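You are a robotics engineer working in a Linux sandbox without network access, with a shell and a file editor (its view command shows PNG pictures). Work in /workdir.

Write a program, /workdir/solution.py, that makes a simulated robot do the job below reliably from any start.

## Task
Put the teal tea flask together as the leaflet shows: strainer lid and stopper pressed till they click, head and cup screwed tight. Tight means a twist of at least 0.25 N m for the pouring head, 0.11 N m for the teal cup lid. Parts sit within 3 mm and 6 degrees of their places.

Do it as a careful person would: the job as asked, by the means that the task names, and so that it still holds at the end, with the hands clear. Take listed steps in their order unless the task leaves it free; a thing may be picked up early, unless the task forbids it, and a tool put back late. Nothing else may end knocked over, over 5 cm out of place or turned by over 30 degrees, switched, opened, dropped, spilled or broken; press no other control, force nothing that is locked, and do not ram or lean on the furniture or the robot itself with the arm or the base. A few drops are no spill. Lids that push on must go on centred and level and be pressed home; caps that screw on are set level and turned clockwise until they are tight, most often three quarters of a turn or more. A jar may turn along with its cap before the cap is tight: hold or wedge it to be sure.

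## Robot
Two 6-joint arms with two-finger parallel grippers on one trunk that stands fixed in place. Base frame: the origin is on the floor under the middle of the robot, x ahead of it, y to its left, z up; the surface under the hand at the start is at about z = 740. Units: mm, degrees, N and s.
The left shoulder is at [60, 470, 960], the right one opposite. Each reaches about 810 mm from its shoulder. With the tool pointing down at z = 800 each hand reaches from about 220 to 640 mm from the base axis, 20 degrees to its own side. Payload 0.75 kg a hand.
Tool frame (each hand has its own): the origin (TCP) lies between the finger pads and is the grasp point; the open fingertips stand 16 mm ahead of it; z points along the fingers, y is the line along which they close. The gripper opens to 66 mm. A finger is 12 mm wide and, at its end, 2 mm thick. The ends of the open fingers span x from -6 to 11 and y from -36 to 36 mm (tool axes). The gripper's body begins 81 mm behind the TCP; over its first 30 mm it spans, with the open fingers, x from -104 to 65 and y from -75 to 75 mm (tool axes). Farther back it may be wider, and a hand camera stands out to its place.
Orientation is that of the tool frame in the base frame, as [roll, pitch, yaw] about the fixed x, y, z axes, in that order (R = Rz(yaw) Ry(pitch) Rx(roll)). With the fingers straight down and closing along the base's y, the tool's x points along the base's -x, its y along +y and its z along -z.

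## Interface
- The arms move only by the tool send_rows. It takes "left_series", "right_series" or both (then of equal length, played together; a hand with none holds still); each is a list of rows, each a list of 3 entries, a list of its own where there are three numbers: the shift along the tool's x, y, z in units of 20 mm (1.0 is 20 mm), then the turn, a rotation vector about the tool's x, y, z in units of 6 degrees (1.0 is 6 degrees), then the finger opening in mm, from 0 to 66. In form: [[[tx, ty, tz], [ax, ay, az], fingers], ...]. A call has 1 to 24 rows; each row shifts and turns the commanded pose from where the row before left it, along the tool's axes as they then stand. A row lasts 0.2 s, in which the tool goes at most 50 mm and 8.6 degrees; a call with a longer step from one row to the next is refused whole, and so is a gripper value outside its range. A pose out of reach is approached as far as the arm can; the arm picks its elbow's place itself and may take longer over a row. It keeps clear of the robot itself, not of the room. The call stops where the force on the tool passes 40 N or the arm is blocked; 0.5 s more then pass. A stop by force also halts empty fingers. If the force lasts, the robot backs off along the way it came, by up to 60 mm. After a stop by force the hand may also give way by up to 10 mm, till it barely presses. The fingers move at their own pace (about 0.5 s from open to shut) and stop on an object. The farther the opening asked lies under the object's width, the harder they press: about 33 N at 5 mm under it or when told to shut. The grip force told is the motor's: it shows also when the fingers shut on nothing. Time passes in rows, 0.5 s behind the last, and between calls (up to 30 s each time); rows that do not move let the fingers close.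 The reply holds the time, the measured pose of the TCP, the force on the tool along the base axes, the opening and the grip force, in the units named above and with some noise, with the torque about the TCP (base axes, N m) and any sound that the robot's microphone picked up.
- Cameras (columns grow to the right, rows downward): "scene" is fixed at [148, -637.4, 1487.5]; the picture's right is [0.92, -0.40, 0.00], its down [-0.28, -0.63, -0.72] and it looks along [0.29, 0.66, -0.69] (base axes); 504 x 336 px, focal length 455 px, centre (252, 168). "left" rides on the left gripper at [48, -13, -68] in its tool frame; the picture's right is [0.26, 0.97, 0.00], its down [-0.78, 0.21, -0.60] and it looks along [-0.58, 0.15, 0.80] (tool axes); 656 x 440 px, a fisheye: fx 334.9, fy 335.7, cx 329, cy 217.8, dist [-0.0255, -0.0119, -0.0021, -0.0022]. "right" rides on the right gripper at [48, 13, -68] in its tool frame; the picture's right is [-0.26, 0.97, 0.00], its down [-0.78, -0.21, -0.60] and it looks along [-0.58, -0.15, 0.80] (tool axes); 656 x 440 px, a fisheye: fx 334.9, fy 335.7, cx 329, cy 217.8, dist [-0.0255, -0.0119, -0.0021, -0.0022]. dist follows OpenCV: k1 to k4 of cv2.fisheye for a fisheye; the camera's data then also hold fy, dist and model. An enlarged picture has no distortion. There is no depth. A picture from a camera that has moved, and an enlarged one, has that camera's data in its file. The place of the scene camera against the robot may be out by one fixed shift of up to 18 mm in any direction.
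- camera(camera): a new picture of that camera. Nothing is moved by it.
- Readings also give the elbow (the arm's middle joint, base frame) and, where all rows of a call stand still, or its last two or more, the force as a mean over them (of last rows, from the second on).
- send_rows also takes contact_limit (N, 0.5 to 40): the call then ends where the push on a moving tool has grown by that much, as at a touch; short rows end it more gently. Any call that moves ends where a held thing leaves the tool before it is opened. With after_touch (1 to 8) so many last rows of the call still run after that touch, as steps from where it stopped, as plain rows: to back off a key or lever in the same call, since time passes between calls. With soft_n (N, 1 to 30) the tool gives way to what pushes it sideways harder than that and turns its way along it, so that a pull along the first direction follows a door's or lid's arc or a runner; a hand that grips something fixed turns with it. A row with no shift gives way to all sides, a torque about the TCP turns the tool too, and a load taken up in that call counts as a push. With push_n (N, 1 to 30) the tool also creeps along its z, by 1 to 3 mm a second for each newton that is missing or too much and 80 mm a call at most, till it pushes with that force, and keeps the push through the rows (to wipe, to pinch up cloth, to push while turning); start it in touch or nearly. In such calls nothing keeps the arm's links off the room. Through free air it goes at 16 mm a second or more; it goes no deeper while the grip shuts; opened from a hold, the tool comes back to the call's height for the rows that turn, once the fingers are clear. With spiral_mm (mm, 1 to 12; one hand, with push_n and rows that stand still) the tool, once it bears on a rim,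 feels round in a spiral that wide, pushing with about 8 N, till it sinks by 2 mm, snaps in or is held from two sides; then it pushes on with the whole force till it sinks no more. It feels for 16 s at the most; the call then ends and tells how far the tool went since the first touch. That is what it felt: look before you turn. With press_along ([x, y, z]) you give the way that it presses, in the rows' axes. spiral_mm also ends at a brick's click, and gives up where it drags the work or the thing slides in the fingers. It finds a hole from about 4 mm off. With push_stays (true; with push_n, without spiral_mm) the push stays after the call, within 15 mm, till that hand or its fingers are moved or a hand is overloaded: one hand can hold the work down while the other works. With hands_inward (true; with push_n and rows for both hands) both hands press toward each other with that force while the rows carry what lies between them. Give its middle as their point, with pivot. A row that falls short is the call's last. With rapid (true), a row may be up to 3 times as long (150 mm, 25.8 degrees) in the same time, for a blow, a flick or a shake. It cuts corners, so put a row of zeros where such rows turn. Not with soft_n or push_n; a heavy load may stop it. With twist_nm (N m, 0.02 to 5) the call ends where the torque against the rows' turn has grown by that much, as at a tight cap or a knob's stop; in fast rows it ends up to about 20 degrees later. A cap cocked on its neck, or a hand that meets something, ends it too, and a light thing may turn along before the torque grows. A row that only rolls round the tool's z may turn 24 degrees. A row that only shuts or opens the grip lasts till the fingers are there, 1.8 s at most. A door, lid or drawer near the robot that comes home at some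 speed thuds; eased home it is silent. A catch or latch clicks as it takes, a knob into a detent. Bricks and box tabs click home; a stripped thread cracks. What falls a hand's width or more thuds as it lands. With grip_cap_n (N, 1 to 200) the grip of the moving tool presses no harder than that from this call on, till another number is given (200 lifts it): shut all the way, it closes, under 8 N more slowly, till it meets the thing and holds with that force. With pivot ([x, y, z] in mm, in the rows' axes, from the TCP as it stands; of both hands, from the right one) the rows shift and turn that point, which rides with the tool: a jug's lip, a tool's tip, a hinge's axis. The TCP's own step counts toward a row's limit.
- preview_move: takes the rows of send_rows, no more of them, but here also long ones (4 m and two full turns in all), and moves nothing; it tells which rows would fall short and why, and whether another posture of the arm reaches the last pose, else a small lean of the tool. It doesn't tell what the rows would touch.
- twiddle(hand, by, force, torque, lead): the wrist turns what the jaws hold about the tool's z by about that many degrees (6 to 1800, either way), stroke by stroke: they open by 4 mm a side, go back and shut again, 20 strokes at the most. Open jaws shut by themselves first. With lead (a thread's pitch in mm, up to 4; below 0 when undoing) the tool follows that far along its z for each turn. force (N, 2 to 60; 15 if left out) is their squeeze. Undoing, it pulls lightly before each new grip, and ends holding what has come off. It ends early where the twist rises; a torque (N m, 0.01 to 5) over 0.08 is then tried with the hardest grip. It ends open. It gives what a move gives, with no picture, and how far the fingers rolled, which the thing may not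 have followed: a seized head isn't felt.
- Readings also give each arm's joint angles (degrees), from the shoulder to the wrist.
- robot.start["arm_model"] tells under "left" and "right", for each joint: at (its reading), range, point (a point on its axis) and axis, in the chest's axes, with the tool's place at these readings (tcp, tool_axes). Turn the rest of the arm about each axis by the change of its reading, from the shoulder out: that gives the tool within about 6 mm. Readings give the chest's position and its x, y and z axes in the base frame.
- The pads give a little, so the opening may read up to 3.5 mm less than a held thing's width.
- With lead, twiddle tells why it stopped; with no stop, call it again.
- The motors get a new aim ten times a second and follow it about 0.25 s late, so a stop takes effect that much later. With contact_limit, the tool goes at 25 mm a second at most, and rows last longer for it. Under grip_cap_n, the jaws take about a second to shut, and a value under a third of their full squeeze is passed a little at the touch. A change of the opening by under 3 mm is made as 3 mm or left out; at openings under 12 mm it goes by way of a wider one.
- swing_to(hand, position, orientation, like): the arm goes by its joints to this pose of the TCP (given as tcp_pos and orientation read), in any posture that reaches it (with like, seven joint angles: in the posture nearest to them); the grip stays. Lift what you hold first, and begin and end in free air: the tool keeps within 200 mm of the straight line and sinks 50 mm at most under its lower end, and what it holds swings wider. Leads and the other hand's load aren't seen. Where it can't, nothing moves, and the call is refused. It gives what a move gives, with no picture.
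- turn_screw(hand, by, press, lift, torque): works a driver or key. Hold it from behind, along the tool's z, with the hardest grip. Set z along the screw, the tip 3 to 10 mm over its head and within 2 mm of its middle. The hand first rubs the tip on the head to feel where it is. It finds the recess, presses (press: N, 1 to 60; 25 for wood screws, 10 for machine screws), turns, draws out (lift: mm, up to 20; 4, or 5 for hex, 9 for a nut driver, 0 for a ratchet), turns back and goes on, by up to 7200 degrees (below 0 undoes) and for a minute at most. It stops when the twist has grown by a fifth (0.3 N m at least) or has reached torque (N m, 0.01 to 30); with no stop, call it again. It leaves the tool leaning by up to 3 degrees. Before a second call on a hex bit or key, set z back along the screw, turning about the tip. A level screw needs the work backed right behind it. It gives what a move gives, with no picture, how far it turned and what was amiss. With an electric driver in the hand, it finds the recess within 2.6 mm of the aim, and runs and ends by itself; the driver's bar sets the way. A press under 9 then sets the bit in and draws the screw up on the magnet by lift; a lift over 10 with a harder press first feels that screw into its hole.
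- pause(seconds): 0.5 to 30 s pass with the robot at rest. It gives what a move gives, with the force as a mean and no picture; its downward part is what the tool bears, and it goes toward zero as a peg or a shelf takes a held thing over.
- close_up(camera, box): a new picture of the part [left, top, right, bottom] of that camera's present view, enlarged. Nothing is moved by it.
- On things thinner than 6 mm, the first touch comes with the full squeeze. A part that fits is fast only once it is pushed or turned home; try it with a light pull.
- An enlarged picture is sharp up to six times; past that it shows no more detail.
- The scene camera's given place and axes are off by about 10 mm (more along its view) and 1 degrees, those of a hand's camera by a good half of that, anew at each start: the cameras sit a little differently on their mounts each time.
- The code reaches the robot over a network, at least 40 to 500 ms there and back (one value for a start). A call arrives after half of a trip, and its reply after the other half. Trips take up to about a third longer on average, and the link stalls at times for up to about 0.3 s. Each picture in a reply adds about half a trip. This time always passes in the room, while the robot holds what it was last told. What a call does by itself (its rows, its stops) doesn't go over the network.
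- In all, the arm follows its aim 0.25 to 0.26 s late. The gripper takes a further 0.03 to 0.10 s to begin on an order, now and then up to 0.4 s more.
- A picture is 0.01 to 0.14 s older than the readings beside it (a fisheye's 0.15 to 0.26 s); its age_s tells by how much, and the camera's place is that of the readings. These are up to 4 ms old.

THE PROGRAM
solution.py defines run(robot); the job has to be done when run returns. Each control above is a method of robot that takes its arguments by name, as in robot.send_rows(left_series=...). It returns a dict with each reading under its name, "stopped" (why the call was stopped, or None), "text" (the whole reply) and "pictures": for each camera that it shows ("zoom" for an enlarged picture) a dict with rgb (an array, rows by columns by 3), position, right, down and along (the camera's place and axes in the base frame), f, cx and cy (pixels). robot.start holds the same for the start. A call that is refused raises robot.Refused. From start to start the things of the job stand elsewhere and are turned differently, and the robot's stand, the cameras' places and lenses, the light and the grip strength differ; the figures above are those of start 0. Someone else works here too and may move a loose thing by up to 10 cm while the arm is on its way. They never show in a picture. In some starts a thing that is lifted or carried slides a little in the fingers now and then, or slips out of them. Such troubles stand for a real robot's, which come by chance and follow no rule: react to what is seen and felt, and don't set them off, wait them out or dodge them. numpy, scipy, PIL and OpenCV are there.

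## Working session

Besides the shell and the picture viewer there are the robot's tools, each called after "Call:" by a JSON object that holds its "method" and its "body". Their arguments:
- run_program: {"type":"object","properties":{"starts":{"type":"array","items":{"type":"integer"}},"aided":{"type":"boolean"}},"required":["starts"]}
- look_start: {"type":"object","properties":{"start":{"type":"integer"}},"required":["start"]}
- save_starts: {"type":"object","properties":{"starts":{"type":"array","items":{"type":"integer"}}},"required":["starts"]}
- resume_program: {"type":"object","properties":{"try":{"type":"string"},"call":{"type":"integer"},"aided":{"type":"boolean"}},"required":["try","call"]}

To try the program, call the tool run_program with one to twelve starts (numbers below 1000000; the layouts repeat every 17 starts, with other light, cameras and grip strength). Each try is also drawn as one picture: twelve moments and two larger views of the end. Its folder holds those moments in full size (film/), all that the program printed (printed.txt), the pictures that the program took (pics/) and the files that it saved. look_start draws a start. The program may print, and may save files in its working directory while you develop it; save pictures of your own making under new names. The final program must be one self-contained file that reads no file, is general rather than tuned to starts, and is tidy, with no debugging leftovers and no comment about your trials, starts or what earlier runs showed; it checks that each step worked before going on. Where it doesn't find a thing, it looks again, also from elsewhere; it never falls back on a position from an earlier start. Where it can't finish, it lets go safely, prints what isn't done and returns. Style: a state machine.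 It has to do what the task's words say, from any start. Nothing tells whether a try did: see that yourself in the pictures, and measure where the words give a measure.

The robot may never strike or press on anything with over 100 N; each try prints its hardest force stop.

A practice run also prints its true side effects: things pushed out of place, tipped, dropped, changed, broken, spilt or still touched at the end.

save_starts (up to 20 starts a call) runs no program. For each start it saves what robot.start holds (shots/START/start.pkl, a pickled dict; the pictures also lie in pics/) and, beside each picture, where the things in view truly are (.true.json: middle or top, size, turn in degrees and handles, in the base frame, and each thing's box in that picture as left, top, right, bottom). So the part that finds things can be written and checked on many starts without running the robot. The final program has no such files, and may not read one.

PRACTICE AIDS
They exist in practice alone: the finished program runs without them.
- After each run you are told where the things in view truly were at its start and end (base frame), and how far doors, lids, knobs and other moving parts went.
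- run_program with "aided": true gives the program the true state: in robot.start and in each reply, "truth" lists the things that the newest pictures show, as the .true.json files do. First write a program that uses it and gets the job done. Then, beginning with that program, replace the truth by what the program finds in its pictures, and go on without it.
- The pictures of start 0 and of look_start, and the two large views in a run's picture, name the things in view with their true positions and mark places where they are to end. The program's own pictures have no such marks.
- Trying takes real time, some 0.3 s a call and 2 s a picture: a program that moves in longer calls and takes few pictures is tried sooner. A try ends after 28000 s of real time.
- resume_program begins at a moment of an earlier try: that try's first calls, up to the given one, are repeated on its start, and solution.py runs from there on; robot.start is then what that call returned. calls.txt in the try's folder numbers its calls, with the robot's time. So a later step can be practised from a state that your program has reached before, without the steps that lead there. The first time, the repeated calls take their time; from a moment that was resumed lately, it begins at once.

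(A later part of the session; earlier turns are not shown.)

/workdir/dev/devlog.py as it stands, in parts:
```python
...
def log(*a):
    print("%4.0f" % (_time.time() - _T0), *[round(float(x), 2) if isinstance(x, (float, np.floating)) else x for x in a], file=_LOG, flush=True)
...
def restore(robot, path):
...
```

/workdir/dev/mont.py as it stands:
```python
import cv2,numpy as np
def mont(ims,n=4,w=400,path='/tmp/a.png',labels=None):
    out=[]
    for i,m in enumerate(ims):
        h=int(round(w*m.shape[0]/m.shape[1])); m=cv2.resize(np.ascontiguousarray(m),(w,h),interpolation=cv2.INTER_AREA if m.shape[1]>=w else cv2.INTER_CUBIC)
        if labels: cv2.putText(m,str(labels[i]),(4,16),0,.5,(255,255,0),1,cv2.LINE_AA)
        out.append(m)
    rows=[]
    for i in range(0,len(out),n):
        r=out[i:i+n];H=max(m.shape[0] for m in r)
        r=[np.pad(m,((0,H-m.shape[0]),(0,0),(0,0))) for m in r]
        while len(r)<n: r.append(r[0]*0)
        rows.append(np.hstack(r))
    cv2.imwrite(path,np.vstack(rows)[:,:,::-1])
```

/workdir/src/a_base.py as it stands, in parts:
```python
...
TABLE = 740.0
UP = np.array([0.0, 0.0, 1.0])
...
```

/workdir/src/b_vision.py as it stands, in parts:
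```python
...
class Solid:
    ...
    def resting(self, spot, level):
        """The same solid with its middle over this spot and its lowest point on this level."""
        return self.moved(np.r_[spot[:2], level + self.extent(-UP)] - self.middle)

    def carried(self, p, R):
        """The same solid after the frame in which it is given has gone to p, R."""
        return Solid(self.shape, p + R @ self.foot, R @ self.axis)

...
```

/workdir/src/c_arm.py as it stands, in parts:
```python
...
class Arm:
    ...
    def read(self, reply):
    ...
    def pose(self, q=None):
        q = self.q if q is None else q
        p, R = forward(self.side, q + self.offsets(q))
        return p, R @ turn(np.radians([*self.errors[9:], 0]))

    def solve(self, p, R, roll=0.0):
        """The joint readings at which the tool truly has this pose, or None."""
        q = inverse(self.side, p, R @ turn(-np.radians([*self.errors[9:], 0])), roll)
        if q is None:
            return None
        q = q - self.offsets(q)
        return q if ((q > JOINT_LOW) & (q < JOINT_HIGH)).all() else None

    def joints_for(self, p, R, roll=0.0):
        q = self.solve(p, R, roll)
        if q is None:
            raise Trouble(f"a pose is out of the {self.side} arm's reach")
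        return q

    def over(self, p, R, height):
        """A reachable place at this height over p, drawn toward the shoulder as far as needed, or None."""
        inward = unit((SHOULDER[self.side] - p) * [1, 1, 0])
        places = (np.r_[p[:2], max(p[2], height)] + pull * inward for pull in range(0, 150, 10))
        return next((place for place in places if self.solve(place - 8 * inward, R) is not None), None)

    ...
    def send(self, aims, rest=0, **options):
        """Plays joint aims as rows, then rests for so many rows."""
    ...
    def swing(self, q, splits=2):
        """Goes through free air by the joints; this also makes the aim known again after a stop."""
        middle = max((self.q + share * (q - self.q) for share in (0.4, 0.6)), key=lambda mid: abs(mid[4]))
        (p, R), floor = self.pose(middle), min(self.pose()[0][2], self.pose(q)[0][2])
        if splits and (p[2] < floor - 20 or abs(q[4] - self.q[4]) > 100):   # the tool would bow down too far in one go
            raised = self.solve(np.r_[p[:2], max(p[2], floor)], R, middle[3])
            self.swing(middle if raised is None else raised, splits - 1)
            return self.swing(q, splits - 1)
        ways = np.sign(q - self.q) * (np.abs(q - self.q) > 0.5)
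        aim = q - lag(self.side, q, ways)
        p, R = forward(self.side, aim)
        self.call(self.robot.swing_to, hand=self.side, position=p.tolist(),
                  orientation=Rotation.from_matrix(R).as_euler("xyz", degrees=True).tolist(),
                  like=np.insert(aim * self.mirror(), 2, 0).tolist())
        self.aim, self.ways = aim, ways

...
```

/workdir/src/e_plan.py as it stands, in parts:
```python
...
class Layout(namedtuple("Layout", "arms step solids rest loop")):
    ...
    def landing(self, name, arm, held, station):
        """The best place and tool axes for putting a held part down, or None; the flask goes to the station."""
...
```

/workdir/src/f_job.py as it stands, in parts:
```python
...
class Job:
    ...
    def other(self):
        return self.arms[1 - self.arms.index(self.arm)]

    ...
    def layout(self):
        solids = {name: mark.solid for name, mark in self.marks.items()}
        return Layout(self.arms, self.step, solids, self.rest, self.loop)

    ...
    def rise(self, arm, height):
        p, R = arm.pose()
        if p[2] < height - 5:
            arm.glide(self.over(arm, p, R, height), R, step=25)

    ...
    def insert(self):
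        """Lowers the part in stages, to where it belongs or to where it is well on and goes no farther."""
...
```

```bash
cd /workdir; cat src/b_vision.py; cat dev/devlog.py dev/expN.py dev/build.py dev/rl.sh
```

```text
# -------------------------------------------------------------------- shapes

class Shape:
    """A turned part: its outline as (radius, height) corners, and the corners that show as lines."""

    def __init__(self, outline, lines=()):
        self.outline = np.array(outline, float)
        self.lines = lines
        self.step = np.roll(self.outline, -1, 0) - self.outline
        self.normal = unit(np.c_[self.step[:, 1], -self.step[:, 0]])
        before = np.roll(self.step, 1, 0)
        self.convex = before[:, 0] * self.step[:, 1] - before[:, 1] * self.step[:, 0] > 1e-9
        self.radius, self.height = self.outline.max(0)

    def hides(self, eye, points):
        """Which of the points lie behind the shape as seen from the eye, all in the shape's frame."""
        length = np.linalg.norm(eye - points, axis=1, keepdims=True)
        ox, oy, oz = points.T[:, :, None]
        dx, dy, dz = ((eye - points) / length).T[:, :, None]
        faces = (self.outline[:, 0] > 0) | (self.step[:, 0] != 0)
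        (r0, z0), (dr, dh) = self.outline[faces].T, self.step[faces].T
        flat = np.abs(dh) < 1e-6
        with np.errstate(all="ignore"):
            t = (z0[flat] - oz) / dz
            hits = [(t, (np.hypot(ox + t * dx, oy + t * dy) - r0[flat]) / dr[flat])]
            slope = dr[~flat] / dh[~flat]
            radius = r0[~flat] + slope * (oz - z0[~flat])
            a = dx * dx + dy * dy - (slope * dz) ** 2
            b = ox * dx + oy * dy - radius * slope * dz
            root = np.sqrt(b * b - a * (ox * ox + oy * oy - radius * radius))
            for t in ((root - b) / a, (-root - b) / a):
                hits.append((t, (oz + t * dz - z0[~flat]) / dh[~flat]))
            return np.any([((t > 0.35) & (t < length) & (u > 0) & (u < 1)).any(1) for t, u in hits], 0)

    def edges(self, eye, gap, bevels):
        """Points and tangents of the lines at which the eye would see an edge, hidden or not."""
        away, facing = max(np.hypot(*eye[:2]), 1e-6), np.arctan2(eye[1], eye[0])
        points, tangents = [], []
        for i, (r, z) in enumerate(self.outline):
            before, after, step = self.normal[i - 1], self.normal[i], self.step[i]
            if r > 0 and (self.convex[i] or i in self.lines):
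                a = np.linspace(0, 2 * np.pi, int(2 * np.pi * r / gap) + 4, endpoint=False)
                sight = np.c_[away * np.cos(a - facing) - r, np.full(len(a), eye[2] - z)]
                first, second = sight @ before > 0, sight @ after > 0
                a = a[first | second if bevels or i in self.lines else first != second]
                points.append(np.c_[r * np.cos(a), r * np.sin(a), np.full(len(a), z)])
                tangents.append(np.c_[-np.sin(a), np.cos(a), 0 * a])
            if after[0] > 0.3 and np.hypot(*step) > 2.5:
                cosine = (r - after[1] * (eye[2] - z) / after[0]) / away
                count = int(np.hypot(*step) / gap) + 1
                line = self.outline[i] + ((np.arange(count) + 0.5) / count)[:, None] * step
                for a in facing + np.arccos(cosine) * np.array([1, -1]) if abs(cosine) < 1 else ():
                    outward = np.array([np.cos(a), np.sin(a)])
                    points.append(np.c_[line[:, :1] * outward, line[:, 1]])
                    tangents.append(np.tile(unit(np.r_[step[0] * outward, step[1]]), (count, 1)))
        return np.vstack(points), np.vstack(tangents)


class Stack:
    """Shapes on one axis, each at its height, that count as one shape."""

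    def __init__(self, members):
        self.members = members
        self.outline = np.vstack([shape.outline + (0, height) for shape, height in members])
        self.radius, self.height = self.outline.max(0)

    def hides(self, eye, points):
        return np.any([shape.hides(eye - height * UP, points - height * UP) for shape, height in self.members], 0)

    def edges(self, eye, gap, bevels):
        found = [(*shape.edges(eye - height * UP, gap, bevels), height) for shape, height in self.members]
        return np.vstack([points + height * UP for points, _, height in found]), np.vstack([f[1] for f in found])


def tube(outer, inner, height, bevel, lines=()):
    return Shape([(inner + bevel, 0), (outer - bevel, 0), (outer, bevel), (outer, height - bevel),
                  (outer - bevel, height), (inner + bevel, height), (inner, height - bevel),
                  (inner, bevel)], lines)


SHAPES = {
    "flask body": Shape([(0, 0), (27.5, 0), (28.95, 1.45), (28.95, 8.75), (27.5, 10.2), (26, 10.2), (26, 98.9),
                         (24.8, 100.1), (21.2, 100.1), (21.2, 123.15), (20.3, 124.1), (18.85, 124.1),
                         (17.9, 123.15), (17.9, 10), (0, 10)], (5, 8, 12)),
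    "grip sleeve": tube(29.55, 26.4, 50.1, 0.9, (3, 6)),
    "orange seal": tube(26.3, 21.9, 4.5, 0.7),
    "carry ring": tube(27.6, 21.95, 6, 0.7),
    "leaf basket": Shape([(0, 0), (16, 0), (16.75, 0.75), (16.75, 49.75), (19.8, 49.75), (20.55, 50.5),
                          (20.55, 59.1), (19.8, 59.85), (15.3, 59.85), (14.55, 59.1), (14.55, 3), (0, 3)], (9,)),
    "strainer lid": Shape([(0, 0), (13.4, 0), (13.9, 0.5), (13.9, 5.9), (19.8, 5.9), (20.55, 6.6), (20.55, 8.2),
                           (19.8, 8.95), (6.5, 8.95), (6.5, 19.95), (5.5, 20.95), (0, 20.95)], (8,)),
    "pouring head": Shape([(21.6, 0), (28.3, 0), (29, 0.7), (29, 15.45), (28.3, 16.15), (24.95, 16.15), (24.95, 47.25),
                           (23.9, 48.25), (12, 48.25), (10.95, 47.2), (10.95, 42), (21.6, 42)], (9,)),
    "red stopper": Shape([(0, 0), (9.3, 0), (10.1, 0.8), (10.1, 6.4), (14, 6.4), (15, 7.4), (15, 17.45),
                          (14, 18.45), (0, 18.45)]),
    "cup lid": Shape([(25.5, 0), (28.55, 0), (29.05, 0.5), (29.05, 4.8), (29.05, 49), (27.05, 51), (0, 51),
                      (0, 48), (25.5, 48)], (3,)),
}


class Solid:
    """A shape at a place: the middle of its underside, and its axis."""

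    def __init__(self, shape, foot, axis=UP):
        self.shape, self.foot, self.axis = shape, np.array(foot, float), unit(np.array(axis, float))
        across = unit(np.cross(self.axis, [1, 0, 0] if abs(self.axis[0]) < 0.8 else [0, 1, 0]))
        self.frame = np.c_[across, np.cross(self.axis, across), self.axis]
        self.middle = self.at(shape.height / 2)
        self.score = 0.0

    def at(self, height):
        return self.foot + self.axis * height

    def extent(self, way):
        """How far the solid reaches this way from its middle."""
        along = way @ self.axis
        return ((self.shape.outline - (0, self.shape.height / 2)) @ (np.linalg.norm(way - along * self.axis), along)).max()

    def resting(self, spot, level):
        """The same solid with its middle over this spot and its lowest point on this level."""
        return self.moved(np.r_[spot[:2], level + self.extent(-UP)] - self.middle)

    def carried(self, p, R):
        """The same solid after the frame in which it is given has gone to p, R."""
        return Solid(self.shape, p + R @ self.foot, R @ self.axis)

    def within(self, p, R):
        return self.carried(-R.T @ p, R.T)

    def moved(self, shift, lean=(0, 0)):
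        axis = turn(self.frame[:, :2] @ lean) @ self.axis
        return Solid(self.shape, self.middle + shift - axis * self.shape.height / 2, axis)

    def hides(self, eye, points):
        return self.shape.hides((eye - self.foot) @ self.frame, (points - self.foot) @ self.frame)

    def contour(self, eye, gap=1.5, bevels=False):
        """Points and tangents of the edges that the eye sees."""
        eye = (eye - self.foot) @ self.frame
        points, tangents = self.shape.edges(eye, gap, bevels)
        shown = ~self.shape.hides(eye, points)
        return points[shown] @ self.frame.T + self.foot, tangents[shown] @ self.frame.T


class Block:
    """A convex body that may stand in the way of a look."""

    def __init__(self, corners):
        self.planes = ConvexHull(corners).equations

    def hides(self, eye, points):
        start = points @ self.planes[:, :3].T + self.planes[:, 3]
        change = self.planes[:, :3] @ eye + self.planes[:, 3] - start
        with np.errstate(all="ignore"):
            t = -start / change
        enter = np.where(change < 0, t, 0).max(1).clip(0)
        return enter < np.where(change > 0, t, 1).min(1).clip(None, 1)


# -------------------------------------------------------------------- vision

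MAP_BORDER = 200
FIT_STAGES = ((14, 6), (10, 4), (8, 2.5), (5, 1.5), (4, 1), (3, 0.7))    # reach and softness in pixels


class View:
    """A picture with its camera's place and axes, and the bodies that may hide things in it."""

    def __init__(self, picture, eye, axes, screens=()):
        self.picture, self.eye, self.axes, self.screens = picture, eye, axes, list(screens)
        self.f, self.maps = picture["f"], {}
        self.image = cv2.GaussianBlur(16 * np.sqrt(picture["rgb"].astype(np.float32) + 6), (0, 0), 0.8)

    def project(self, points):
        x, y, z = ((np.atleast_2d(points) - self.eye) @ self.axes.T).T
        lens = self.picture
        if "dist" in lens:
            r = np.hypot(x, y) + 1e-9
            angle = np.arctan2(r, z)
            scale = angle * np.polyval([*lens["dist"][::-1], 1], angle ** 2) / r
        else:
            scale = 1 / np.maximum(z, 1)
        return np.c_[lens["cx"] + self.f * scale * x, lens["cy"] + lens.get("fy", self.f) * scale * y] - 0.5

    def inside(self, pixels, margin=4):
        size = np.array(self.image.shape[1::-1])
        return ((pixels > margin) & (pixels < size - 1 - margin)).all(-1)

    def shows(self, points):
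        shown = self.inside(self.project(points))
        for screen in self.screens:
            shown &= ~screen.hides(self.eye, points)
        return shown

    def sample(self, pixels, image=None):
        pixels = pixels.astype(np.float32)
        return cv2.remap(self.image if image is None else image, pixels[..., 0], pixels[..., 1],
                         cv2.INTER_LINEAR, borderMode=cv2.BORDER_REPLICATE)

    def trace(self, points, tangents):
        """Pixels of edge points, and the directions along and across the edge there."""
        pixels = self.project(points)
        along = unit(self.project(points + 0.05 * tangents) - pixels)
        return pixels, along, np.c_[along[:, 1], -along[:, 0]]

    def edges(self, points, tangents, motions, reach):
        """Picture edges across each point: their offsets, their weights, and how motions shift the point."""
        pixels, along, across = self.trace(points, tangents)
        offsets = np.arange(-reach - 2, reach + 2.1, 0.5)
        grid = pixels[:, None] + offsets[None, :, None] * across[:, None]
        profile = sum(self.sample(grid + k * along[:, None]) for k in (-3, -1.5, 0, 1.5, 3)) / 5
        slope = 2 * np.linalg.norm(gaussian_filter1d(profile, 1.2, axis=1, order=1), axis=2)
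        left, mid, right = slope[:, 3:-5], slope[:, 4:-4], slope[:, 5:-3]
        peak = (mid > left) & (mid >= right) & (mid > 1.5)
        places = offsets[4:-4] + peak * 0.25 * (left - right) / np.minimum(left - 2 * mid + right, -1e-6)
        rates = [((self.project(points + 1e-3 * m) - pixels) * across).sum(1) * 1e3 for m in motions]
        return places, peak * mid / (mid + 6), np.array(rates).T

    def edge_maps(self, shrink):
        """For twelve directions, how clearly an edge lies across that direction at each pixel."""
        if shrink not in self.maps:
            small = cv2.resize(self.image, None, fx=1 / shrink, fy=1 / shrink, interpolation=cv2.INTER_AREA)
            gx, gy = cv2.Sobel(small, cv2.CV_32F, 1, 0) / 8, cv2.Sobel(small, cv2.CV_32F, 0, 1) / 8
            size = np.sqrt((gx * gx + gy * gy).sum(2)) + 1e-3
            shares = [np.linalg.norm(gx * np.cos(a) + gy * np.sin(a), axis=2) / size
                      for a in np.arange(12, dtype=np.float32) * np.pi / 12]
            self.maps[shrink] = [np.pad(cv2.GaussianBlur(s ** 6 * size / (size + 4), (0, 0), 0.8), MAP_BORDER)
                                 for s in shares]
        return self.maps[shrink]

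    def colours(self, points):
        """Redness, blueness and brightness at these points, as logarithms."""
        red, green, blue = 2 * np.log(self.sample(self.project(points)[None])[0].T)
        return np.c_[red - green, blue - green, green]


def snap(places, weights, rates, width, prior, offset):
    """The small motion that lays model edges on picture edges, and the share of points that then fit."""
    motion = np.zeros(rates.shape[1])
    for _ in range(5):
        near = weights * np.exp(-0.5 * ((places - (rates @ motion)[:, None]) / width) ** 2)
        total = near.sum(1)
        trust = total / (total + 0.15) * near.max(1)
        pulled = rates.T * trust / (10 * width ** 2)
        motion = np.linalg.solve(pulled @ rates + np.diag(prior),
                                 pulled @ ((near * places).sum(1) / (total + 1e-9)) - prior * offset)
    near = weights * np.exp(-0.5 * (places - (rates @ motion)[:, None]) ** 2)
    return motion, (near.max(1) > 0.2).mean()


def visible_contour(view, solid, gap=1.5, bevels=False):
    points, tangents = solid.contour(view.eye, gap, bevels)
    shown = view.shows(points)
    return points[shown], tangents[shown]


def search(view, solid, span, depth=0.075):
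    """Slides the solid across the picture by up to span, and nearer or farther, to where it matches best."""
    points, tangents = visible_contour(view, solid, 2.5)
    if len(points) < 12:
        return solid.moved(np.zeros(3))
    pixels, _, across = view.trace(points, tangents)
    bins = np.round(np.arctan2(across[:, 1], across[:, 0]) / np.pi * 12).astype(int) % 12
    centre = view.project(solid.middle)[0]
    rates = (view.project(solid.middle + 0.1 * np.eye(3)) - centre).T * 10
    sharpness = np.linalg.norm(rates, 2)
    shrink = int(np.clip(0.7 * sharpness, 1, 4))
    maps, reach = view.edge_maps(shrink), min(int(span * sharpness / shrink) + 1, MAP_BORDER - 60)
    best = (-1, 1, np.zeros(2))
    for scale in np.arange(1 - depth, 1.001 + depth, 0.025):
        cells = np.round((centre + (pixels - centre) * scale + 0.5) / shrink - 0.5).astype(int) + MAP_BORDER
        total = sum(maps[k][y - reach:y + reach + 1, x - reach:x + reach + 1] for (x, y), k in zip(cells, bins))
        if total.max() > best[0]:
            best = (total.max(), scale, np.array(np.unravel_index(total.argmax(), total.shape))[::-1] - reach)
    match, scale, shift = best
    ray = solid.middle - view.eye
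    found = solid.moved((ray + np.linalg.pinv(rates, 1e-3) @ shift * shrink) / scale - ray)
    found.score = match / len(points)
    return found


def fit(view, solid, slack, farthest=14):
    """Lays the solid's edges on the picture's, from so many pixels off; its axis may be off by slack degrees."""
    first_axis, score, enlarged = solid.axis, 0.0, "dist" not in view.picture
    prior = np.r_[0.01, 0.01, 0.01, np.full(2, np.radians(slack) ** -2)]
    for reach, width in (stage for stage in FIT_STAGES if stage[0] <= farthest):
        points, tangents = visible_contour(view, solid, bevels=enlarged)
        if len(points) < 20:
            score = 0.0
            break
        motions = [*np.eye(3), *(np.cross(solid.frame[:, k], points - solid.middle) for k in (0, 1))]
        offset = np.r_[0, 0, 0, np.cross(first_axis, solid.axis) @ solid.frame[:, :2]]
        motion, score = snap(*view.edges(points, tangents, motions, reach), width, prior, offset)
        solid = solid.moved(motion[:3], motion[3:])
    solid.score = score
    return solid


def locate(view, solid, span, slack):
    """The best fit of a solid that lies within span of where it is expected."""
    rough = search(view, solid, span)
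    ray = rough.middle - view.eye
    return max((fit(view, rough.moved(ray * share), slack) for share in (-0.025, 0, 0.025)), key=lambda s: s.score)


# ---- development helpers
import time as _time
np.set_printoptions(linewidth=220, suppress=True, precision=2)
_LOG = open("log.txt", "w"); _N = [0]; _T0 = _time.time()
def log(*a):
    print("%4.0f" % (_time.time() - _T0), *[round(float(x), 2) if isinstance(x, (float, np.floating)) else x for x in a], file=_LOG, flush=True)
def sounds(arm):
    return [l for l in arm.reply["text"].splitlines() if "sound" in l.lower() or "click" in l.lower() or "hear" in l.lower()]
def shot(view, solids, label=""):
    im = np.ascontiguousarray(view.picture["rgb"]).copy()
    for s in solids:
        pts = visible_contour(view, s, 2.5)[0]
        for u in view.project(pts) if len(pts) else ():
            cv2.circle(im, (int(round(u[0])), int(round(u[1]))), 1, (255, 255, 0), -1)
    _N[0] += 1
    cv2.putText(im, "%d %s" % (_N[0], label), (4, 24), 0, .8, (0, 255, 0), 2, cv2.LINE_AA)
    cv2.imwrite("s%03d.jpg" % _N[0], im[:, :, ::-1]); log("      [pic %d]" % _N[0], label)
RESUME = None
class _Calls:
    """counts the robot's calls"""
    def __init__(self, robot): self._r = robot; self.n = 0; self.start = robot.start; self.Refused = robot.Refused
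    def __getattr__(self, k):
        f = getattr(self._r, k)
        def g(*a, **kw):
            self.n += 1
            return f(*a, **kw)
        return g
def save(job, state):
    import pickle, copy
    names = {id(v): k for k, v in SHAPES.items()}
    d = dict(arms=[{k: v for k, v in vars(a).items() if k not in ("robot", "reply")} for a in job.arms], marks={k: m.solid.foot for k, m in job.marks.items()}, axes={k: m.solid.axis for k, m in job.marks.items()},
             top=job.top and (job.top.foot, job.top.axis), state=state.__name__, held=job.held and (job.held.foot, job.held.axis), arm=job.arm and job.arm.side,
             plain={k: v for k, v in vars(job).items() if k not in ("robot", "arms", "marks", "pairs", "held", "arm", "top") and "Solid" not in repr(v) and "Arm" not in repr(v)})
    marks = list(dict.fromkeys(m for _, m in job.pairs))
    d["pairs"] = [(s.arm.side, s.q, s.score, s.enlarged, s.seen.foot, s.seen.axis, s.seen.shape.height, marks.index(m), m.solid.foot) for s, m in job.pairs if tilt(m.solid.axis) < 1]
    d["live"] = {k: marks.index(m) for k, m in job.marks.items() if m in marks and tilt(m.solid.axis) < 1}
    pickle.dump(d, open("st%04d.pkl" % job.robot.n, "wb")); log("-- call", job.robot.n, state.__name__)
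def restore(robot, path):
    import pickle, types
    d = pickle.load(open(path, "rb")); n = int(path[-8:-4])
    fake = types.SimpleNamespace(start={**robot.start, "pictures": {a["side"]: a["lens"] for a in d["arms"]}})
    for a in d["arms"]:
        fake.start.setdefault(a["side"] + "_joint angles", np.zeros(7))
        for k, v in (("_tcp_pos", np.zeros(3)), ("_gripper_width", 0), ("_contact_force", np.zeros(3)), ("_torque", np.zeros(3))): fake.start.setdefault(a["side"] + k, v)
    job = Job(fake); job.robot = robot; robot.n = n; vars(job).update(d["plain"]); by = {}
    for a, v in zip(job.arms, d["arms"]): vars(a).update(v); a.robot = robot; by[a.side] = a
    job.arm = by.get(d["arm"]); job.held = d["held"] and Solid(SHAPES[job.name], *d["held"]); marks = {}; job.top = d["top"] and Solid(SHAPES[job.name], *d["top"])
    for side, q, score, enl, foot, axis, h, i, mf in d["pairs"]:
        sh = tube(20, 10, h, .5); s = Sighting.__new__(Sighting); s.arm, s.q, s.score, s.enlarged, s.seen = by[side], q, score, enl, Solid(sh, foot, axis)
        job.pairs.append((s, marks.setdefault(i, Mark(Solid(sh, mf)))))
    for k, f in d["marks"].items():
        job.marks[k] = marks[d["live"][k]] if k in d["live"] else Mark(None)
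        job.marks[k].solid = Solid(stack(job.step) if k == FLASK else SHAPES[k], f, d.get("axes", {}).get(k, UP))
    return job, getattr(job, d["state"])
KEEP = []
def keep(job, view, solid):
    import pickle
    names = {id(v): k for k, v in SHAPES.items()}
    if solid is None: solid = Solid(SHAPES[FLASK], [0, 0, 0])
    what = names.get(id(solid.shape)) or [(names[id(s)], h) for s, h in solid.shape.members]
    pic = dict(view.picture); pic["rgb"] = cv2.imencode(".jpg", pic["rgb"], [1, 97, cv2.IMWRITE_JPEG_SAMPLING_FACTOR, cv2.IMWRITE_JPEG_SAMPLING_FACTOR_444])[1]
    KEEP.append(dict(n=_N[0], what=what, pic=pic, side=view.arm.side, q=view.q, errors=view.arm.errors.copy(), mount=view.arm.mount.copy(), width=view.arm.width,
                     foot=solid.foot, axis=solid.axis, score=solid.score, step=job.step))
    pickle.dump(KEEP, open("views.pkl", "wb"))

HACK = None
def which_state(robot):
    """RESUME = list of 'run:call'; picks the one whose time matches"""
    best = []
    for r in RESUME:
        run, n = r.split(":"); d = "/workdir/runs/" + run
        t = [float(l.split()[1]) for l in open(d + "/calls.txt") if l.split()[0] == n][0]
        best.append((abs(t - robot.start.get("t", t)), d + "/st%04d.pkl" % int(n)))
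    log("resume", min(best), robot.start.get("t")); WHICH[:] = [min(best)[1]]
    return min(best)[1]
WHICH = []
def dev_run(job, state):
    if HACK: state = HACK(job, state) or state
    while state:
        save(job, state)
        try:
            state = state()
        except Trouble as trouble:
            state = job.after(trouble)
RESUME=['035_start3:232','035_start8:226','035_start12:251','035_start15:243']
def HACK(job,state):
    job.doubtful=set(ORDER); job.errand=None
    adv=Job.advance
    def advance(self):
        if self.step==0: return self.finish
        return adv(self)
    Job.advance=advance
import sys,glob
# usage: build.py [extra files...]  (dev build) | build.py final
args=sys.argv[1:]
final=args==['final']
fs=sorted(glob.glob('/workdir/src/[a-y]_*.py'))
if not final and args and args[0].startswith('upto='): fs=[f for f in fs if f.split('/')[-1][0]<=args[0][5]]; args=args[1:]
s=''.join(open(f).read() for f in fs+([] if final else args))
if final: s=''.join(l for l in s.splitlines(True) if not l.rstrip().endswith('#D'))
open('/workdir/solution.py','w').write(s.rstrip()+'\n')
compile(s,'solution.py','exec')
#!/bin/bash
# rescue log: rl.sh RUNDIRGLOB
for d in /workdir/runs/$1; do echo "== $d"; grep -E "survey \{|grip |gripped|landing|TROUBLE|note|STOP|HEARD|==" $d/log.txt | sed -E 's/score ([0-9.]+) \[[^]]*\]/\1/' | cut -c1-${2:-200}; done
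```

```bash
cd /workdir; sed -n 285,326p src/f_job.py; ls runs | tail -30; tail -40 runs/039*/log.txt | cut -c1-260; cat runs/039*/printed.txt | cut -c1-600 | head -20
```

```text
        seal, ring = (self.marks[name].solid.foot for name in RINGS)
        self.loop = unit((ring - seal) * [1, 1, 0])
        self.rest = [[*(seal + self.loop * along)[:2], 21, REST_TOP + 6] for along in range(-15, 135, 20)]
        layout = self.layout()
        self.station = max([layout.solids[FLASK].foot] * (FLASK not in layout.fallen()) + STATIONS, key=layout.rate)
        log("station", self.station, layout.rate(self.station), layout.crowd(self.station), [arm.errors for arm in self.arms])  #D
        return self.arrange

    def arrange(self):
        """Has fallen parts stood up; before the job, has the station cleared and the flask brought there."""
        layout = self.layout()
        errands = layout.fallen()
        if not self.step:
            astray = np.linalg.norm(layout.solids[FLASK].foot - self.station) > 10
            errands += layout.crowd(self.station) + [FLASK] * int(astray)
        self.errand = next(iter(errands), None)
        return self.take if self.errand or self.step else self.advance

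    def advance(self):
        self.step, self.troubles, self.fastened, self.top = self.step + 1, 0, False, None
        self.doubtful.clear()
        log("==", ORDER[self.step:][:1])  #D
        return self.take if self.step < len(ORDER) else self.finish

    def take(self):
        """Takes a part from the table, or off the flask if it lies there badly."""
        name, layout, planned = self.name, self.layout(), self.top or self.marks[self.name].solid
        grip = layout.grip(name, self.station, self.top) if self.errand in (None, FLASK) else NO_GRIP
        if grip.arm is None and not self.top:
            self.errand, grip = name, layout.grip_aside(name)
        if grip.arm is None:
            raise Trouble(f"no hand has room to take the {name}")
        _, arm, R, self.pitch, height, point, width = grip
        log("   grip", name, arm.side, "score %.0f yaw %.0f pitch %d" % (_, heading(-R[:, 0]), self.pitch), "errand" * bool(self.errand), R[:, 2], width)  #D
        self.arm, screens, slack = arm, self.others(), 5 if self.top or name in self.doubtful else 1
        self.park(self.other)
        arm.set_grip(opening_for(width))
        self.travel(planned.at(height) - R @ point - STANDOFF * R[:, 2], R)
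        axes = [UP, *fallen_axes(name)] if name in self.doubtful and not self.top else ()
        view, solid = self.measure(arm, planned, 14, slack, screens, axes)
        if not self.top:
            solid = self.note(name, view, solid, name not in self.doubtful)
028_start47
028_start48
028_start50
029_start36
030_start50
031_start36
032_start36
033_start50
034_start36
035_start0
035_start12
035_start15
035_start3
035_start5
035_start8
036_start51
036_start52
036_start53
036_start54
036_start55
036_start56
036_start57
036_start58
036_start59
036_start60
036_start61
036_start62
037_start0
038_start8
039_start8
 554    landing flask body [330.  80. 740.] tool [-0.58 -0.4  -0.71] part [ 0.   -0.01  1.  ]
 556 TROUBLE the left arm refused a move: it found no way there; nothing moved
 556 -- call 295 recover
 562       [pic 10] held 0.93
 562    held 0.93 [-43.16   0.65  57.59] [ 0.71 -0.01 -0.7 ] 50.5 moved [-0.19  1.19 -0.03]
 563    landing flask body [330.  80. 740.] tool [-0.58 -0.4  -0.71] part [ 0.   -0.01  1.  ]
 566 TROUBLE the left arm refused a move: it found no way there; nothing moved
 566 -- call 298 recover
 571       [pic 11] held 0.92
 571    held 0.92 [-43.13   0.64  57.62] [ 0.71 -0.01 -0.7 ] 50.5 moved [-0.75  0.85  0.09]
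 572    landing flask body [330.  80. 740.] tool [-0.58 -0.4  -0.71] part [ 0.   -0.01  1.  ]
 575 TROUBLE the left arm refused a move: it found no way there; nothing moved
 575 -- call 301 recover
 580       [pic 12] held 0.92
 580    held 0.92 [-43.13   0.63  57.63] [ 0.71 -0.01 -0.7 ] 50.5 moved [-0.46  1.1   0.  ]
 581    landing flask body [330.  80. 740.] tool [-0.58 -0.4  -0.71] part [ 0.   -0.01  1.  ]
 585 TROUBLE the left arm refused a move: it found no way there; nothing moved
 585 -- call 304 recover
 590       [pic 13] held 0.93
 590    held 0.93 [-43.15   0.64  57.59] [ 0.71 -0.01 -0.7 ] 50.5 moved [-0.8   0.91  0.05]
 591    landing flask body [330.  80. 740.] tool [-0.58 -0.4  -0.71] part [ 0.   -0.01  1.  ]
 593 TROUBLE the left arm refused a move: it found no way there; nothing moved
 593 -- call 307 recover
 598       [pic 14] held 0.93
 598    held 0.93 [-43.14   0.65  57.6 ] [ 0.71 -0.01 -0.7 ] 50.5 moved [-0.77  0.92 -0.18]
 599    landing flask body [330.  80. 740.] tool [-0.58 -0.4  -0.71] part [ 0.   -0.01  1.  ]
 602 TROUBLE the left arm refused a move: it found no way there; nothing moved
 602 -- call 310 recover
 607       [pic 15] held 0.93
 607    held 0.93 [-43.13   0.65  57.6 ] [ 0.71 -0.01 -0.7 ] 50.5 moved [-0.75  1.01 -0.26]
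 608    landing flask body [330.  80. 740.] tool [-0.58 -0.4  -0.71] part [ 0.   -0.01  1.  ]
 611 TROUBLE the left arm refused a move: it found no way there; nothing moved
 611 -- call 313 recover
 616       [pic 16] held 0.93
 616    held 0.93 [-43.13   0.64  57.61] [ 0.71 -0.01 -0.7 ] 50.5 moved [-0.66  0.99 -0.38]
 617    landing flask body [330.  80. 740.] tool [-0.58 -0.4  -0.71] part [ 0.   -0.01  1.  ]
 619 TROUBLE the left arm refused a move: it found no way there; nothing moved
 619 -- call 316 recover
 625    HEARD thud
 635 -- call 322 report
Trouble: the left arm refused a move: it found no way there; nothing moved
Trouble: the left arm refused a move: it found no way there; nothing moved
Trouble: the left arm refused a move: it found no way there; nothing moved
Trouble: the left arm refused a move: it found no way there; nothing moved
Trouble: the left arm refused a move: it found no way there; nothing moved
Trouble: the left arm refused a move: it found no way there; nothing moved
Trouble: the left arm refused a move: it found no way there; nothing moved
Trouble: the left arm refused a move: it found no way there; nothing moved
Trouble: the left arm refused a move: it found no way there; nothing moved
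Not done: grip sleeve, orange seal, carry ring, leaf basket, strainer lid, pouring head, red stopper, cup lid
```

```bash
cd /workdir; cat dev/lab.py; head -60 runs/039*/log.txt | cut -c1-220; tail -30 runs/039_start8/calls.txt | cut -c1-300; ls runs/039_start8
```

```text
"""offline helper: from lab import *; V=views('024_start3'); view,solid=mk(V[i])"""
import sys,glob,pickle,types,time,os
_src=''.join(open(f).read() for f in sorted(glob.glob('/workdir/src/[a-x]_*.py')))
exec(compile(_src,'src','exec'))
np.set_printoptions(linewidth=220, suppress=True, precision=2)
def log(*a): pass
def shot(*a): pass
def keep(*a): pass
sys.path.insert(0,'/workdir/dev')
from mont import mont
def views(run): return pickle.load(open(sorted(glob.glob('/workdir/runs/*'+run))[-1]+'/views.pkl','rb'))
def pic(V,n): return [v for v in V if v['n']==n and 'dist' not in v['pic']][0]
def mkarm(side):
    a=Arm.__new__(Arm); a.side=side; a.errors=np.zeros(11); a.mount=np.zeros(6); return a
def mk(v,arm=None):
    a=arm or mkarm(v['side']); a.errors=v['errors']; a.mount=v['mount']; a.q=v['q']; a.width=v['width']
    p=dict(v['pic']); p['rgb']=cv2.imdecode(p['rgb'],1); w=v['what']
    shape=SHAPES[w] if isinstance(w,str) else Stack([(SHAPES[n],h) for n,h in w])
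    s=Solid(shape,v['foot'],v['axis']); s.score=v['score']
    return a.view(p),s
def draw(view,solids,label=''):
    im=np.ascontiguousarray(view.picture['rgb']).copy()
    for s in solids:
        pts=visible_contour(view,s,2)[0]
        for u in view.project(pts) if len(pts) else (): cv2.circle(im,(int(round(u[0])),int(round(u[1]))),1,(255,255,0),-1)
    cv2.putText(im,label,(4,24),0,.7,(0,255,0),2,cv2.LINE_AA)
    S=max(im.shape[:2]); return cv2.copyMakeBorder(im,0,S-im.shape[0],0,S-im.shape[1],cv2.BORDER_CONSTANT)
   0 resume (0.5, '/workdir/runs/035_start8/st0226.pkl') 394.4
   0 -- call 226 survey
 394 survey {'orange seal': (5, 490.0, 149.0), 'strainer lid': (4, 490.0, 6.0), 'cup lid': (3, 559.0, -214.0), 'carry ring': (3, 452.0, 225.0), 'flask body': (4, 267.0, 156.0, 92, 144), 'red stopper': (2, 558.0, -447.0),
 394 -- call 254 plan
 418 station [330.  80. 740.] -629.18 [] [array([-0.75,  0.34, -0.54, -0.69, -3.23, -0.25, -0.44,  0.26,  0.43,  0.24,  0.16]), array([-0.72,  0.54, -0.37, -0.03,  0.3 , -0.85, -0.72,  0.04,  0.12, -0.05,  0.19])]
 418 -- call 254 arrange
 418 -- call 254 take
 419    grip flask body left score -13 yaw -38 pitch -105 errand [-0.25  0.05 -0.97] 52
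 445       other 0.85 vs 0.85 [-0.81  0.59 -0.03] [-0.81  0.59 -0.03]
 445       other 0.28 vs 0.85 [ 0.79 -0.61  0.06] [-0.81  0.59 -0.03]
 445       other 0.28 vs 0.85 [-0.92  0.38 -0.07] [-0.81  0.59 -0.03]
 446       other 0.27 vs 0.85 [ 0.93 -0.37 -0.06] [-0.81  0.59 -0.03]
 446       other 0.18 vs 0.85 [ 0.03 -0.01 -1.  ] [-0.81  0.59 -0.03]
 446       other 0.20 vs 0.85 [-0.48  0.88 -0.03] [-0.81  0.59 -0.03]
 446       [pic 1] 0.85
 446    note flask body score 0.85 [   0.05   -0.09   -1.19 -100.04   73.56] [316.74 121.3  768.17] 91.96
 449       settle [ 0.51  0.55  2.21 -0.16 -0.13  0.23]
 450       [pic 2] 0.83
 453       settle [-1.2   0.45 -1.43  0.28  0.15  0.2 ]
 454       settle [-0.27 -0.14 -0.24  0.13  0.01  0.23]
 455    gripped 51.0 31.5 [-59.43  -0.02  -5.52] [ 0.97 -0.    0.26]
 458 -- call 265 put_down
 460       [pic 3] held 0.90
 460    held 0.90 [-59.82   0.39  -5.83] [ 0.97 -0.    0.26] 51.0 moved [0.59 0.49 0.53]
 466    landing flask body [360.  80. 740.] tool [-0.16  0.21 -0.97] part [-0.61  0.79 -0.  ]
 485       [pic 4] held 0.89
 485    held 0.89 [-59.83   0.4   -5.79] [ 0.97 -0.01  0.26] 51.0 moved [-0.07  0.22  0.22]
 501       other 0.84 vs 0.84 [-0.61  0.79 -0.03] [-0.61  0.79 -0.03]
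 501       other 0.34 vs 0.84 [-0.73  0.68 -0.07] [-0.61  0.79 -0.03]
 501       other 0.28 vs 0.84 [ 0.5  -0.87  0.01] [-0.61  0.79 -0.03]
 501       other 0.33 vs 0.84 [ 0.74 -0.67 -0.03] [-0.61  0.79 -0.03]
 501       other 0.20 vs 0.84 [-0.13  0.98 -0.13] [-0.61  0.79 -0.03]
 502       other 0.11 vs 0.84 [ 0.02 -0.01  1.  ] [-0.61  0.79 -0.03]
 502       [pic 5] 0.84
 502    note flask body score 0.84 [  0.1   -0.02  -1.23 -76.1   98.14] [395.16  31.28 767.99] 91.71
 502 -- call 276 arrange
 502 -- call 276 take
 502    grip flask body left score 19 yaw -40 pitch -45 errand [ 0.33 -0.67 -0.67] 52
 516       other 0.40 vs 0.92 [ 0.52 -0.86 -0.02] [-0.61  0.79 -0.03]
 516       other 0.34 vs 0.92 [-0.51  0.86 -0.05] [-0.61  0.79 -0.03]
 516       other 0.34 vs 0.92 [-0.76  0.65 -0.  ] [-0.61  0.79 -0.03]
 517       other 0.27 vs 0.92 [ 0.75 -0.66 -0.05] [-0.61  0.79 -0.03]
 517       other 0.39 vs 0.92 [ 0.19 -0.98 -0.05] [-0.61  0.79 -0.03]
 518       other 0.28 vs 0.92 [-0.15  0.99 -0.03] [-0.61  0.79 -0.03]
 518       [pic 6] 0.92
 518    note flask body score 0.92 [  1.09  -1.55  -0.97 -76.28  98.  ] [393.07  33.27 768.22] 91.71
 522       settle [-0.    0.85 -2.68  0.53  0.18  0.41]
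 524       [pic 7] 0.96
 528       settle [-0.25  0.68 -1.7   0.27  0.08  0.25]
 529       settle [-0.49  0.5  -0.76 -0.07  0.14  0.02]
 532    gripped 50.5 32.1 [-41.63   0.06  56.99] [ 0.71  0.   -0.71]
 538 -- call 289 put_down
 540       [pic 8] held 0.94
 540    held 0.94 [-43.14   0.59  57.6 ] [ 0.71 -0.01 -0.7 ] 50.5 moved [1.63 0.4  0.55]
 542    landing flask body [330.  80. 740.] tool [-0.58 -0.4  -0.71] part [ 0.   -0.01  1.  ]
 548 TROUBLE the left arm refused a move: it found no way there; nothing moved
 548 -- call 292 recover
 553       [pic 9] held 0.92
 553    held 0.92 [-43.18   0.65  57.58] [ 0.71 -0.01 -0.7 ] 50.5 moved [-0.05  0.93  0.24]
 554    landing flask body [330.  80. 740.] tool [-0.58 -0.4  -0.71] part [ 0.   -0.01  1.  ]
284 726.3 s send_rows
285 726.6 s close_up
286 731.4 s send_rows
287 733.4 s send_rows
288 735.1 s send_rows
289 737.8 s send_rows
290 738.1 s close_up
291 742.3 s send_rows
292 745.7 s send_rows
293 746.0 s close_up
294 750.8 s send_rows
295 751.1 s close_up
296 756.0 s send_rows
297 756.2 s close_up
298 761.1 s send_rows
299 761.4 s close_up
300 766.4 s send_rows
301 766.7 s close_up
302 771.8 s send_rows
303 772.1 s close_up
304 777.3 s send_rows
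305 777.5 s close_up
306 782.8 s send_rows
307 783.1 s close_up
308 788.1 s send_rows
309 789.3 s send_rows
310 791.3 s send_rows
311 793.1 s send_rows
312 795.7 s swing_to
313 797.7 s swing_to
calls.txt
film
film.png
log.txt
pics
printed.txt
s001.jpg
s002.jpg
s003.jpg
s004.jpg
s005.jpg
s006.jpg
s007.jpg
s008.jpg
s009.jpg
s010.jpg
s011.jpg
s012.jpg
s013.jpg
s014.jpg
s015.jpg
s016.jpg
solution.py
st0226.pkl
st0254.pkl
st0265.pkl
st0276.pkl
st0289.pkl
st0292.pkl
st0295.pkl
st0298.pkl
st0301.pkl
st0304.pkl
st0307.pkl
st0310.pkl
st0313.pkl
st0316.pkl
st0322.pkl
views.pkl
```

```bash
cd /workdir; cat > dev/sw1.py <<'EOF'
import sys; sys.path.insert(0,'/workdir/dev')
from lab import *
import lab
exec(open('/workdir/dev/devlog.py').read().replace('open("log.txt", "w")','open("/tmp/log.txt", "w")'), lab.__dict__)
lab.log=print
class Fake:
    start={}; Refused=KeyError
    def swing_to(self,**k): print('swing_to',np.round(k['position']),np.round(k['like'])); raise SystemExit
job,state=lab.restore(Fake(),'/workdir/runs/039_start8/st0295.pkl')
arm=job.arm; print(arm.q,arm.pose(), job.other.q)
place,R=job.layout().landing(job.name,arm,job.held,job.station)
p=job.held.carried(np.zeros(3), R).resting(place, TABLE).foot - R @ job.held.foot + 70 * UP
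print(p,R)
high=arm.over(p,R,912); q=arm.joints_for(high,R); print(high,q)
for s in np.linspace(0,1,11):
    m=arm.q+s*(q-arm.q); print(round(s,1),m,arm.pose(m)[0],arm.pose(m)[1][:,2])
arm.swing(q)
EOF
python3 dev/sw1.py
```

```text
[-47.01  10.91 123.03  87.01  -8.71 -91.8 ] (array([350.16,  89.13, 902.93]), array([[-0.54,  0.78,  0.32],
       [ 0.45,  0.59, -0.67],
       [-0.71, -0.22, -0.67]])) [ 10.84 -24.21 119.37  -0.26  84.09  10.7 ]
[338.59  85.9  881.54] [[-0.58 -0.57 -0.58]
 [-0.4   0.82 -0.4 ]
 [ 0.71  0.   -0.71]]
[338.59  85.9  912.  ] [-36.88  35.14  78.03 -41.57  89.   -61.5 ]
0.0 [-47.01  10.91 123.03  87.01  -8.71 -91.8 ] [350.16  89.13 902.93] [ 0.32 -0.67 -0.67]
0.1 [-46.    13.33 118.53  74.15   1.06 -88.77] [399.95  98.19 907.96] [ 0.49 -0.58 -0.66]
0.2 [-44.98  15.76 114.03  61.29  10.83 -85.74] [436.88 116.5  905.49] [ 0.58 -0.44 -0.68]
0.3 [-43.97  18.18 109.53  48.43  20.6  -82.71] [458.39 137.81 896.08] [ 0.61 -0.29 -0.74]
0.4 [-42.96  20.6  105.03  35.58  30.37 -79.68] [464.11 156.02 882.06] [ 0.55 -0.17 -0.82]
0.5 [-41.95  23.03 100.53  22.72  40.15 -76.65] [455.73 166.28 867.1 ] [ 0.42 -0.09 -0.9 ]
0.6 [-40.93  25.45  96.03   9.86  49.92 -73.62] [436.56 165.83 855.59] [ 0.24 -0.06 -0.97]
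0.7 [-39.92  27.87  91.53  -3.    59.69 -70.59] [410.93 154.41 851.82] [ 0.02 -0.1  -0.99]
0.8 [-38.91  30.3   87.03 -15.85  69.46 -67.56] [383.44 134.25 859.15] [-0.2  -0.18 -0.96]
0.9 [-37.89  32.72  82.53 -28.71  79.23 -64.53] [358.27 109.61 879.31] [-0.4  -0.29 -0.87]
1.0 [-36.88  35.14  78.03 -41.57  89.   -61.5 ] [338.61  85.89 911.96] [-0.58 -0.4  -0.71]
swing_to [435. 180. 906.] [41. 21.  0. 92. -9. 57. 72.]
```

```bash
cd /workdir; cat > dev/expO.py <<'EOF'
RESUME=['039_start8:289']
def HACK(job,state):
    arm=job.arm; job.rise(arm,912); arm.send([],3)
    q0=arm.q.copy(); q1=np.array([-36.88,35.14,78.03,-41.57,89.,-61.5])
    def tryq(q,label):
        try:
            R0=arm.pose()[1]; R1=arm.pose(q)[1]
            info=("tiltchange %.0f"%np.degrees(np.arccos(np.clip(R0[2]@R1[2],-1,1))), "z %.0f"%arm.pose(q)[0][2])
            arm.swing(q,0); log(label,"OK",info,arm.q,arm.width); return True
        except Trouble as t:
            log(label,"REFUSED",info,str(t)[-60:]); return False
    for share in (1,.6,.5,.4,.3,.2,.1):
        m=q0+share*(q1-q0); p,R=arm.pose(m); p[2]=max(p[2],912); r=arm.solve(p,R,m[3])
        if tryq(r,"share %.1f"%share): break
    for s2 in np.arange(share+.1,1.01,.1):
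        m=q0+s2*(q1-q0); p,R=arm.pose(m); p[2]=max(p[2],912); r=arm.solve(p,R,m[3])
        tryq(r,"on %.1f"%s2)
    qa=arm.q.copy()
    for d in (80,60,50,40,30,20):
        if tryq(qa+[0,0,0,0,0,d],"roll %d"%d): break
    tryq(qa,"back")
    # by rows, back through the singularity
    try:
        arm.send([q1+s*(q0-q1)+[0,-8*np.sin(np.pi*s),0,0,0,0] for s in np.linspace(0,1,21)],3); log("rows back",arm.q,q0)
        arm.send([q0+s*(q1-q0)+[0,-8*np.sin(np.pi*s),0,0,0,0] for s in np.linspace(0,1,21)],3); log("rows forth",arm.q,q1)
    except Trouble as t: log("rows",t)
    return job.report
EOF
python3 dev/build.py dev/devlog.py dev/expO.py
```

```text
(no output)
```

Call:
{"method": "resume_program", "body": {"try": "039_start8", "call": 289}}

```text
start 8: the program ran to its end; ended at 776 s after 22 calls; force stops 0; side effects: tf body is still touched; picture: runs/040_start8/film.png
truly, at the start (base frame, mm): teal flask body middle [389.0, 59.0, 802.0], turned 66.0 degrees; grip sleeve middle [567.0, 7.0, 765.0], turned 174.0 degrees; orange seal middle [482.0, 155.0, 754.0], turned -62.0 degrees; carry ring middle [435.0, 243.0, 755.0], turned 118.0 degrees; leaf basket middle [542.0, -93.0, 770.0], turned 130.0 degrees; strainer lid middle [484.0, 10.0, 750.0], turned -62.0 degrees; pouring head middle [371.0, -206.0, 764.0], turned -165.0 degrees; red stopper middle [549.0, -381.0, 749.0], turned 58.0 degrees; teal cup lid middle [481.0, -185.0, 765.0], turned 129.0 degrees; ring rest middle [456.0, 203.0, 746.0], turned -62.0 degrees
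truly, at the end (base frame, mm): 
Not done: grip sleeve, orange seal, carry ring, leaf basket, strainer lid, pouring head, red stopper, cup lid
```

```bash
cd /workdir; cat runs/040*/log.txt | cut -c1-220
```

```text
 275 resume (0.0, '/workdir/runs/039_start8/st0289.pkl') 737.8
 280 share 1.0 REFUSED ('tiltchange 91', 'z 912') eft arm refused a move: it found no way there; nothing moved
 280 share 0.6 REFUSED ('tiltchange 31', 'z 912') eft arm refused a move: it found no way there; nothing moved
 281 share 0.5 REFUSED ('tiltchange 20', 'z 912') eft arm refused a move: it found no way there; nothing moved
 282 share 0.4 REFUSED ('tiltchange 10', 'z 912') eft arm refused a move: it found no way there; nothing moved
 282 share 0.3 REFUSED ('tiltchange 4', 'z 913') eft arm refused a move: it found no way there; nothing moved
 285 share 0.2 OK ('tiltchange 3', 'z 922') [-44.97  14.5  113.99  71.49  10.44 -95.7 ] 50.5
 287 on 0.3 OK ('tiltchange 4', 'z 913') [-44.08  17.02 109.52  57.29  20.46 -91.2 ] 50.5
 289 on 0.4 OK ('tiltchange 7', 'z 912') [-42.9   18.25 103.93  39.6   32.05 -83.3 ] 50.5
 291 on 0.5 OK ('tiltchange 10', 'z 912') [-42.09  19.21  98.37  26.29  44.67 -79.1 ] 50.5
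 293 on 0.6 OK ('tiltchange 12', 'z 912') [-41.02  20.68  92.64  13.49  57.07 -76.4 ] 50.5
 295 on 0.7 OK ('tiltchange 14', 'z 912') [-39.91  23.    87.21   0.8   68.35 -74.1 ] 50.5
 297 on 0.8 OK ('tiltchange 15', 'z 912') [-38.98  26.12  83.01 -12.29  77.25 -72.1 ] 50.5
 299 on 0.9 OK ('tiltchange 16', 'z 912') [-37.89  29.87  80.51 -26.6   83.37 -67.8 ] 50.5
 301 on 1.0 OK ('tiltchange 17', 'z 912') [-36.98  35.12  78.14 -40.79  88.98 -61.6 ] 50.5
 305 roll 80 OK ('tiltchange 53', 'z 910') [-37.18  34.6   78.49 -40.01  88.85  18.2 ] 50.5
 309 back OK ('tiltchange 53', 'z 910') [-37.1   35.04  78.15 -40.39  88.77 -61.1 ] 50.5
 328 rows back [ -46.75   11.85  122.36  101.1    -8.84 -105.4 ] [ -47.07    9.6   122.39   99.61   -8.7  -104.2 ]
 347 rows forth [-36.98  35.52  78.52 -40.79  88.87 -61.6 ] [-36.88  35.14  78.03 -41.57  89.   -61.5 ]
 347 -- call 311 report
```

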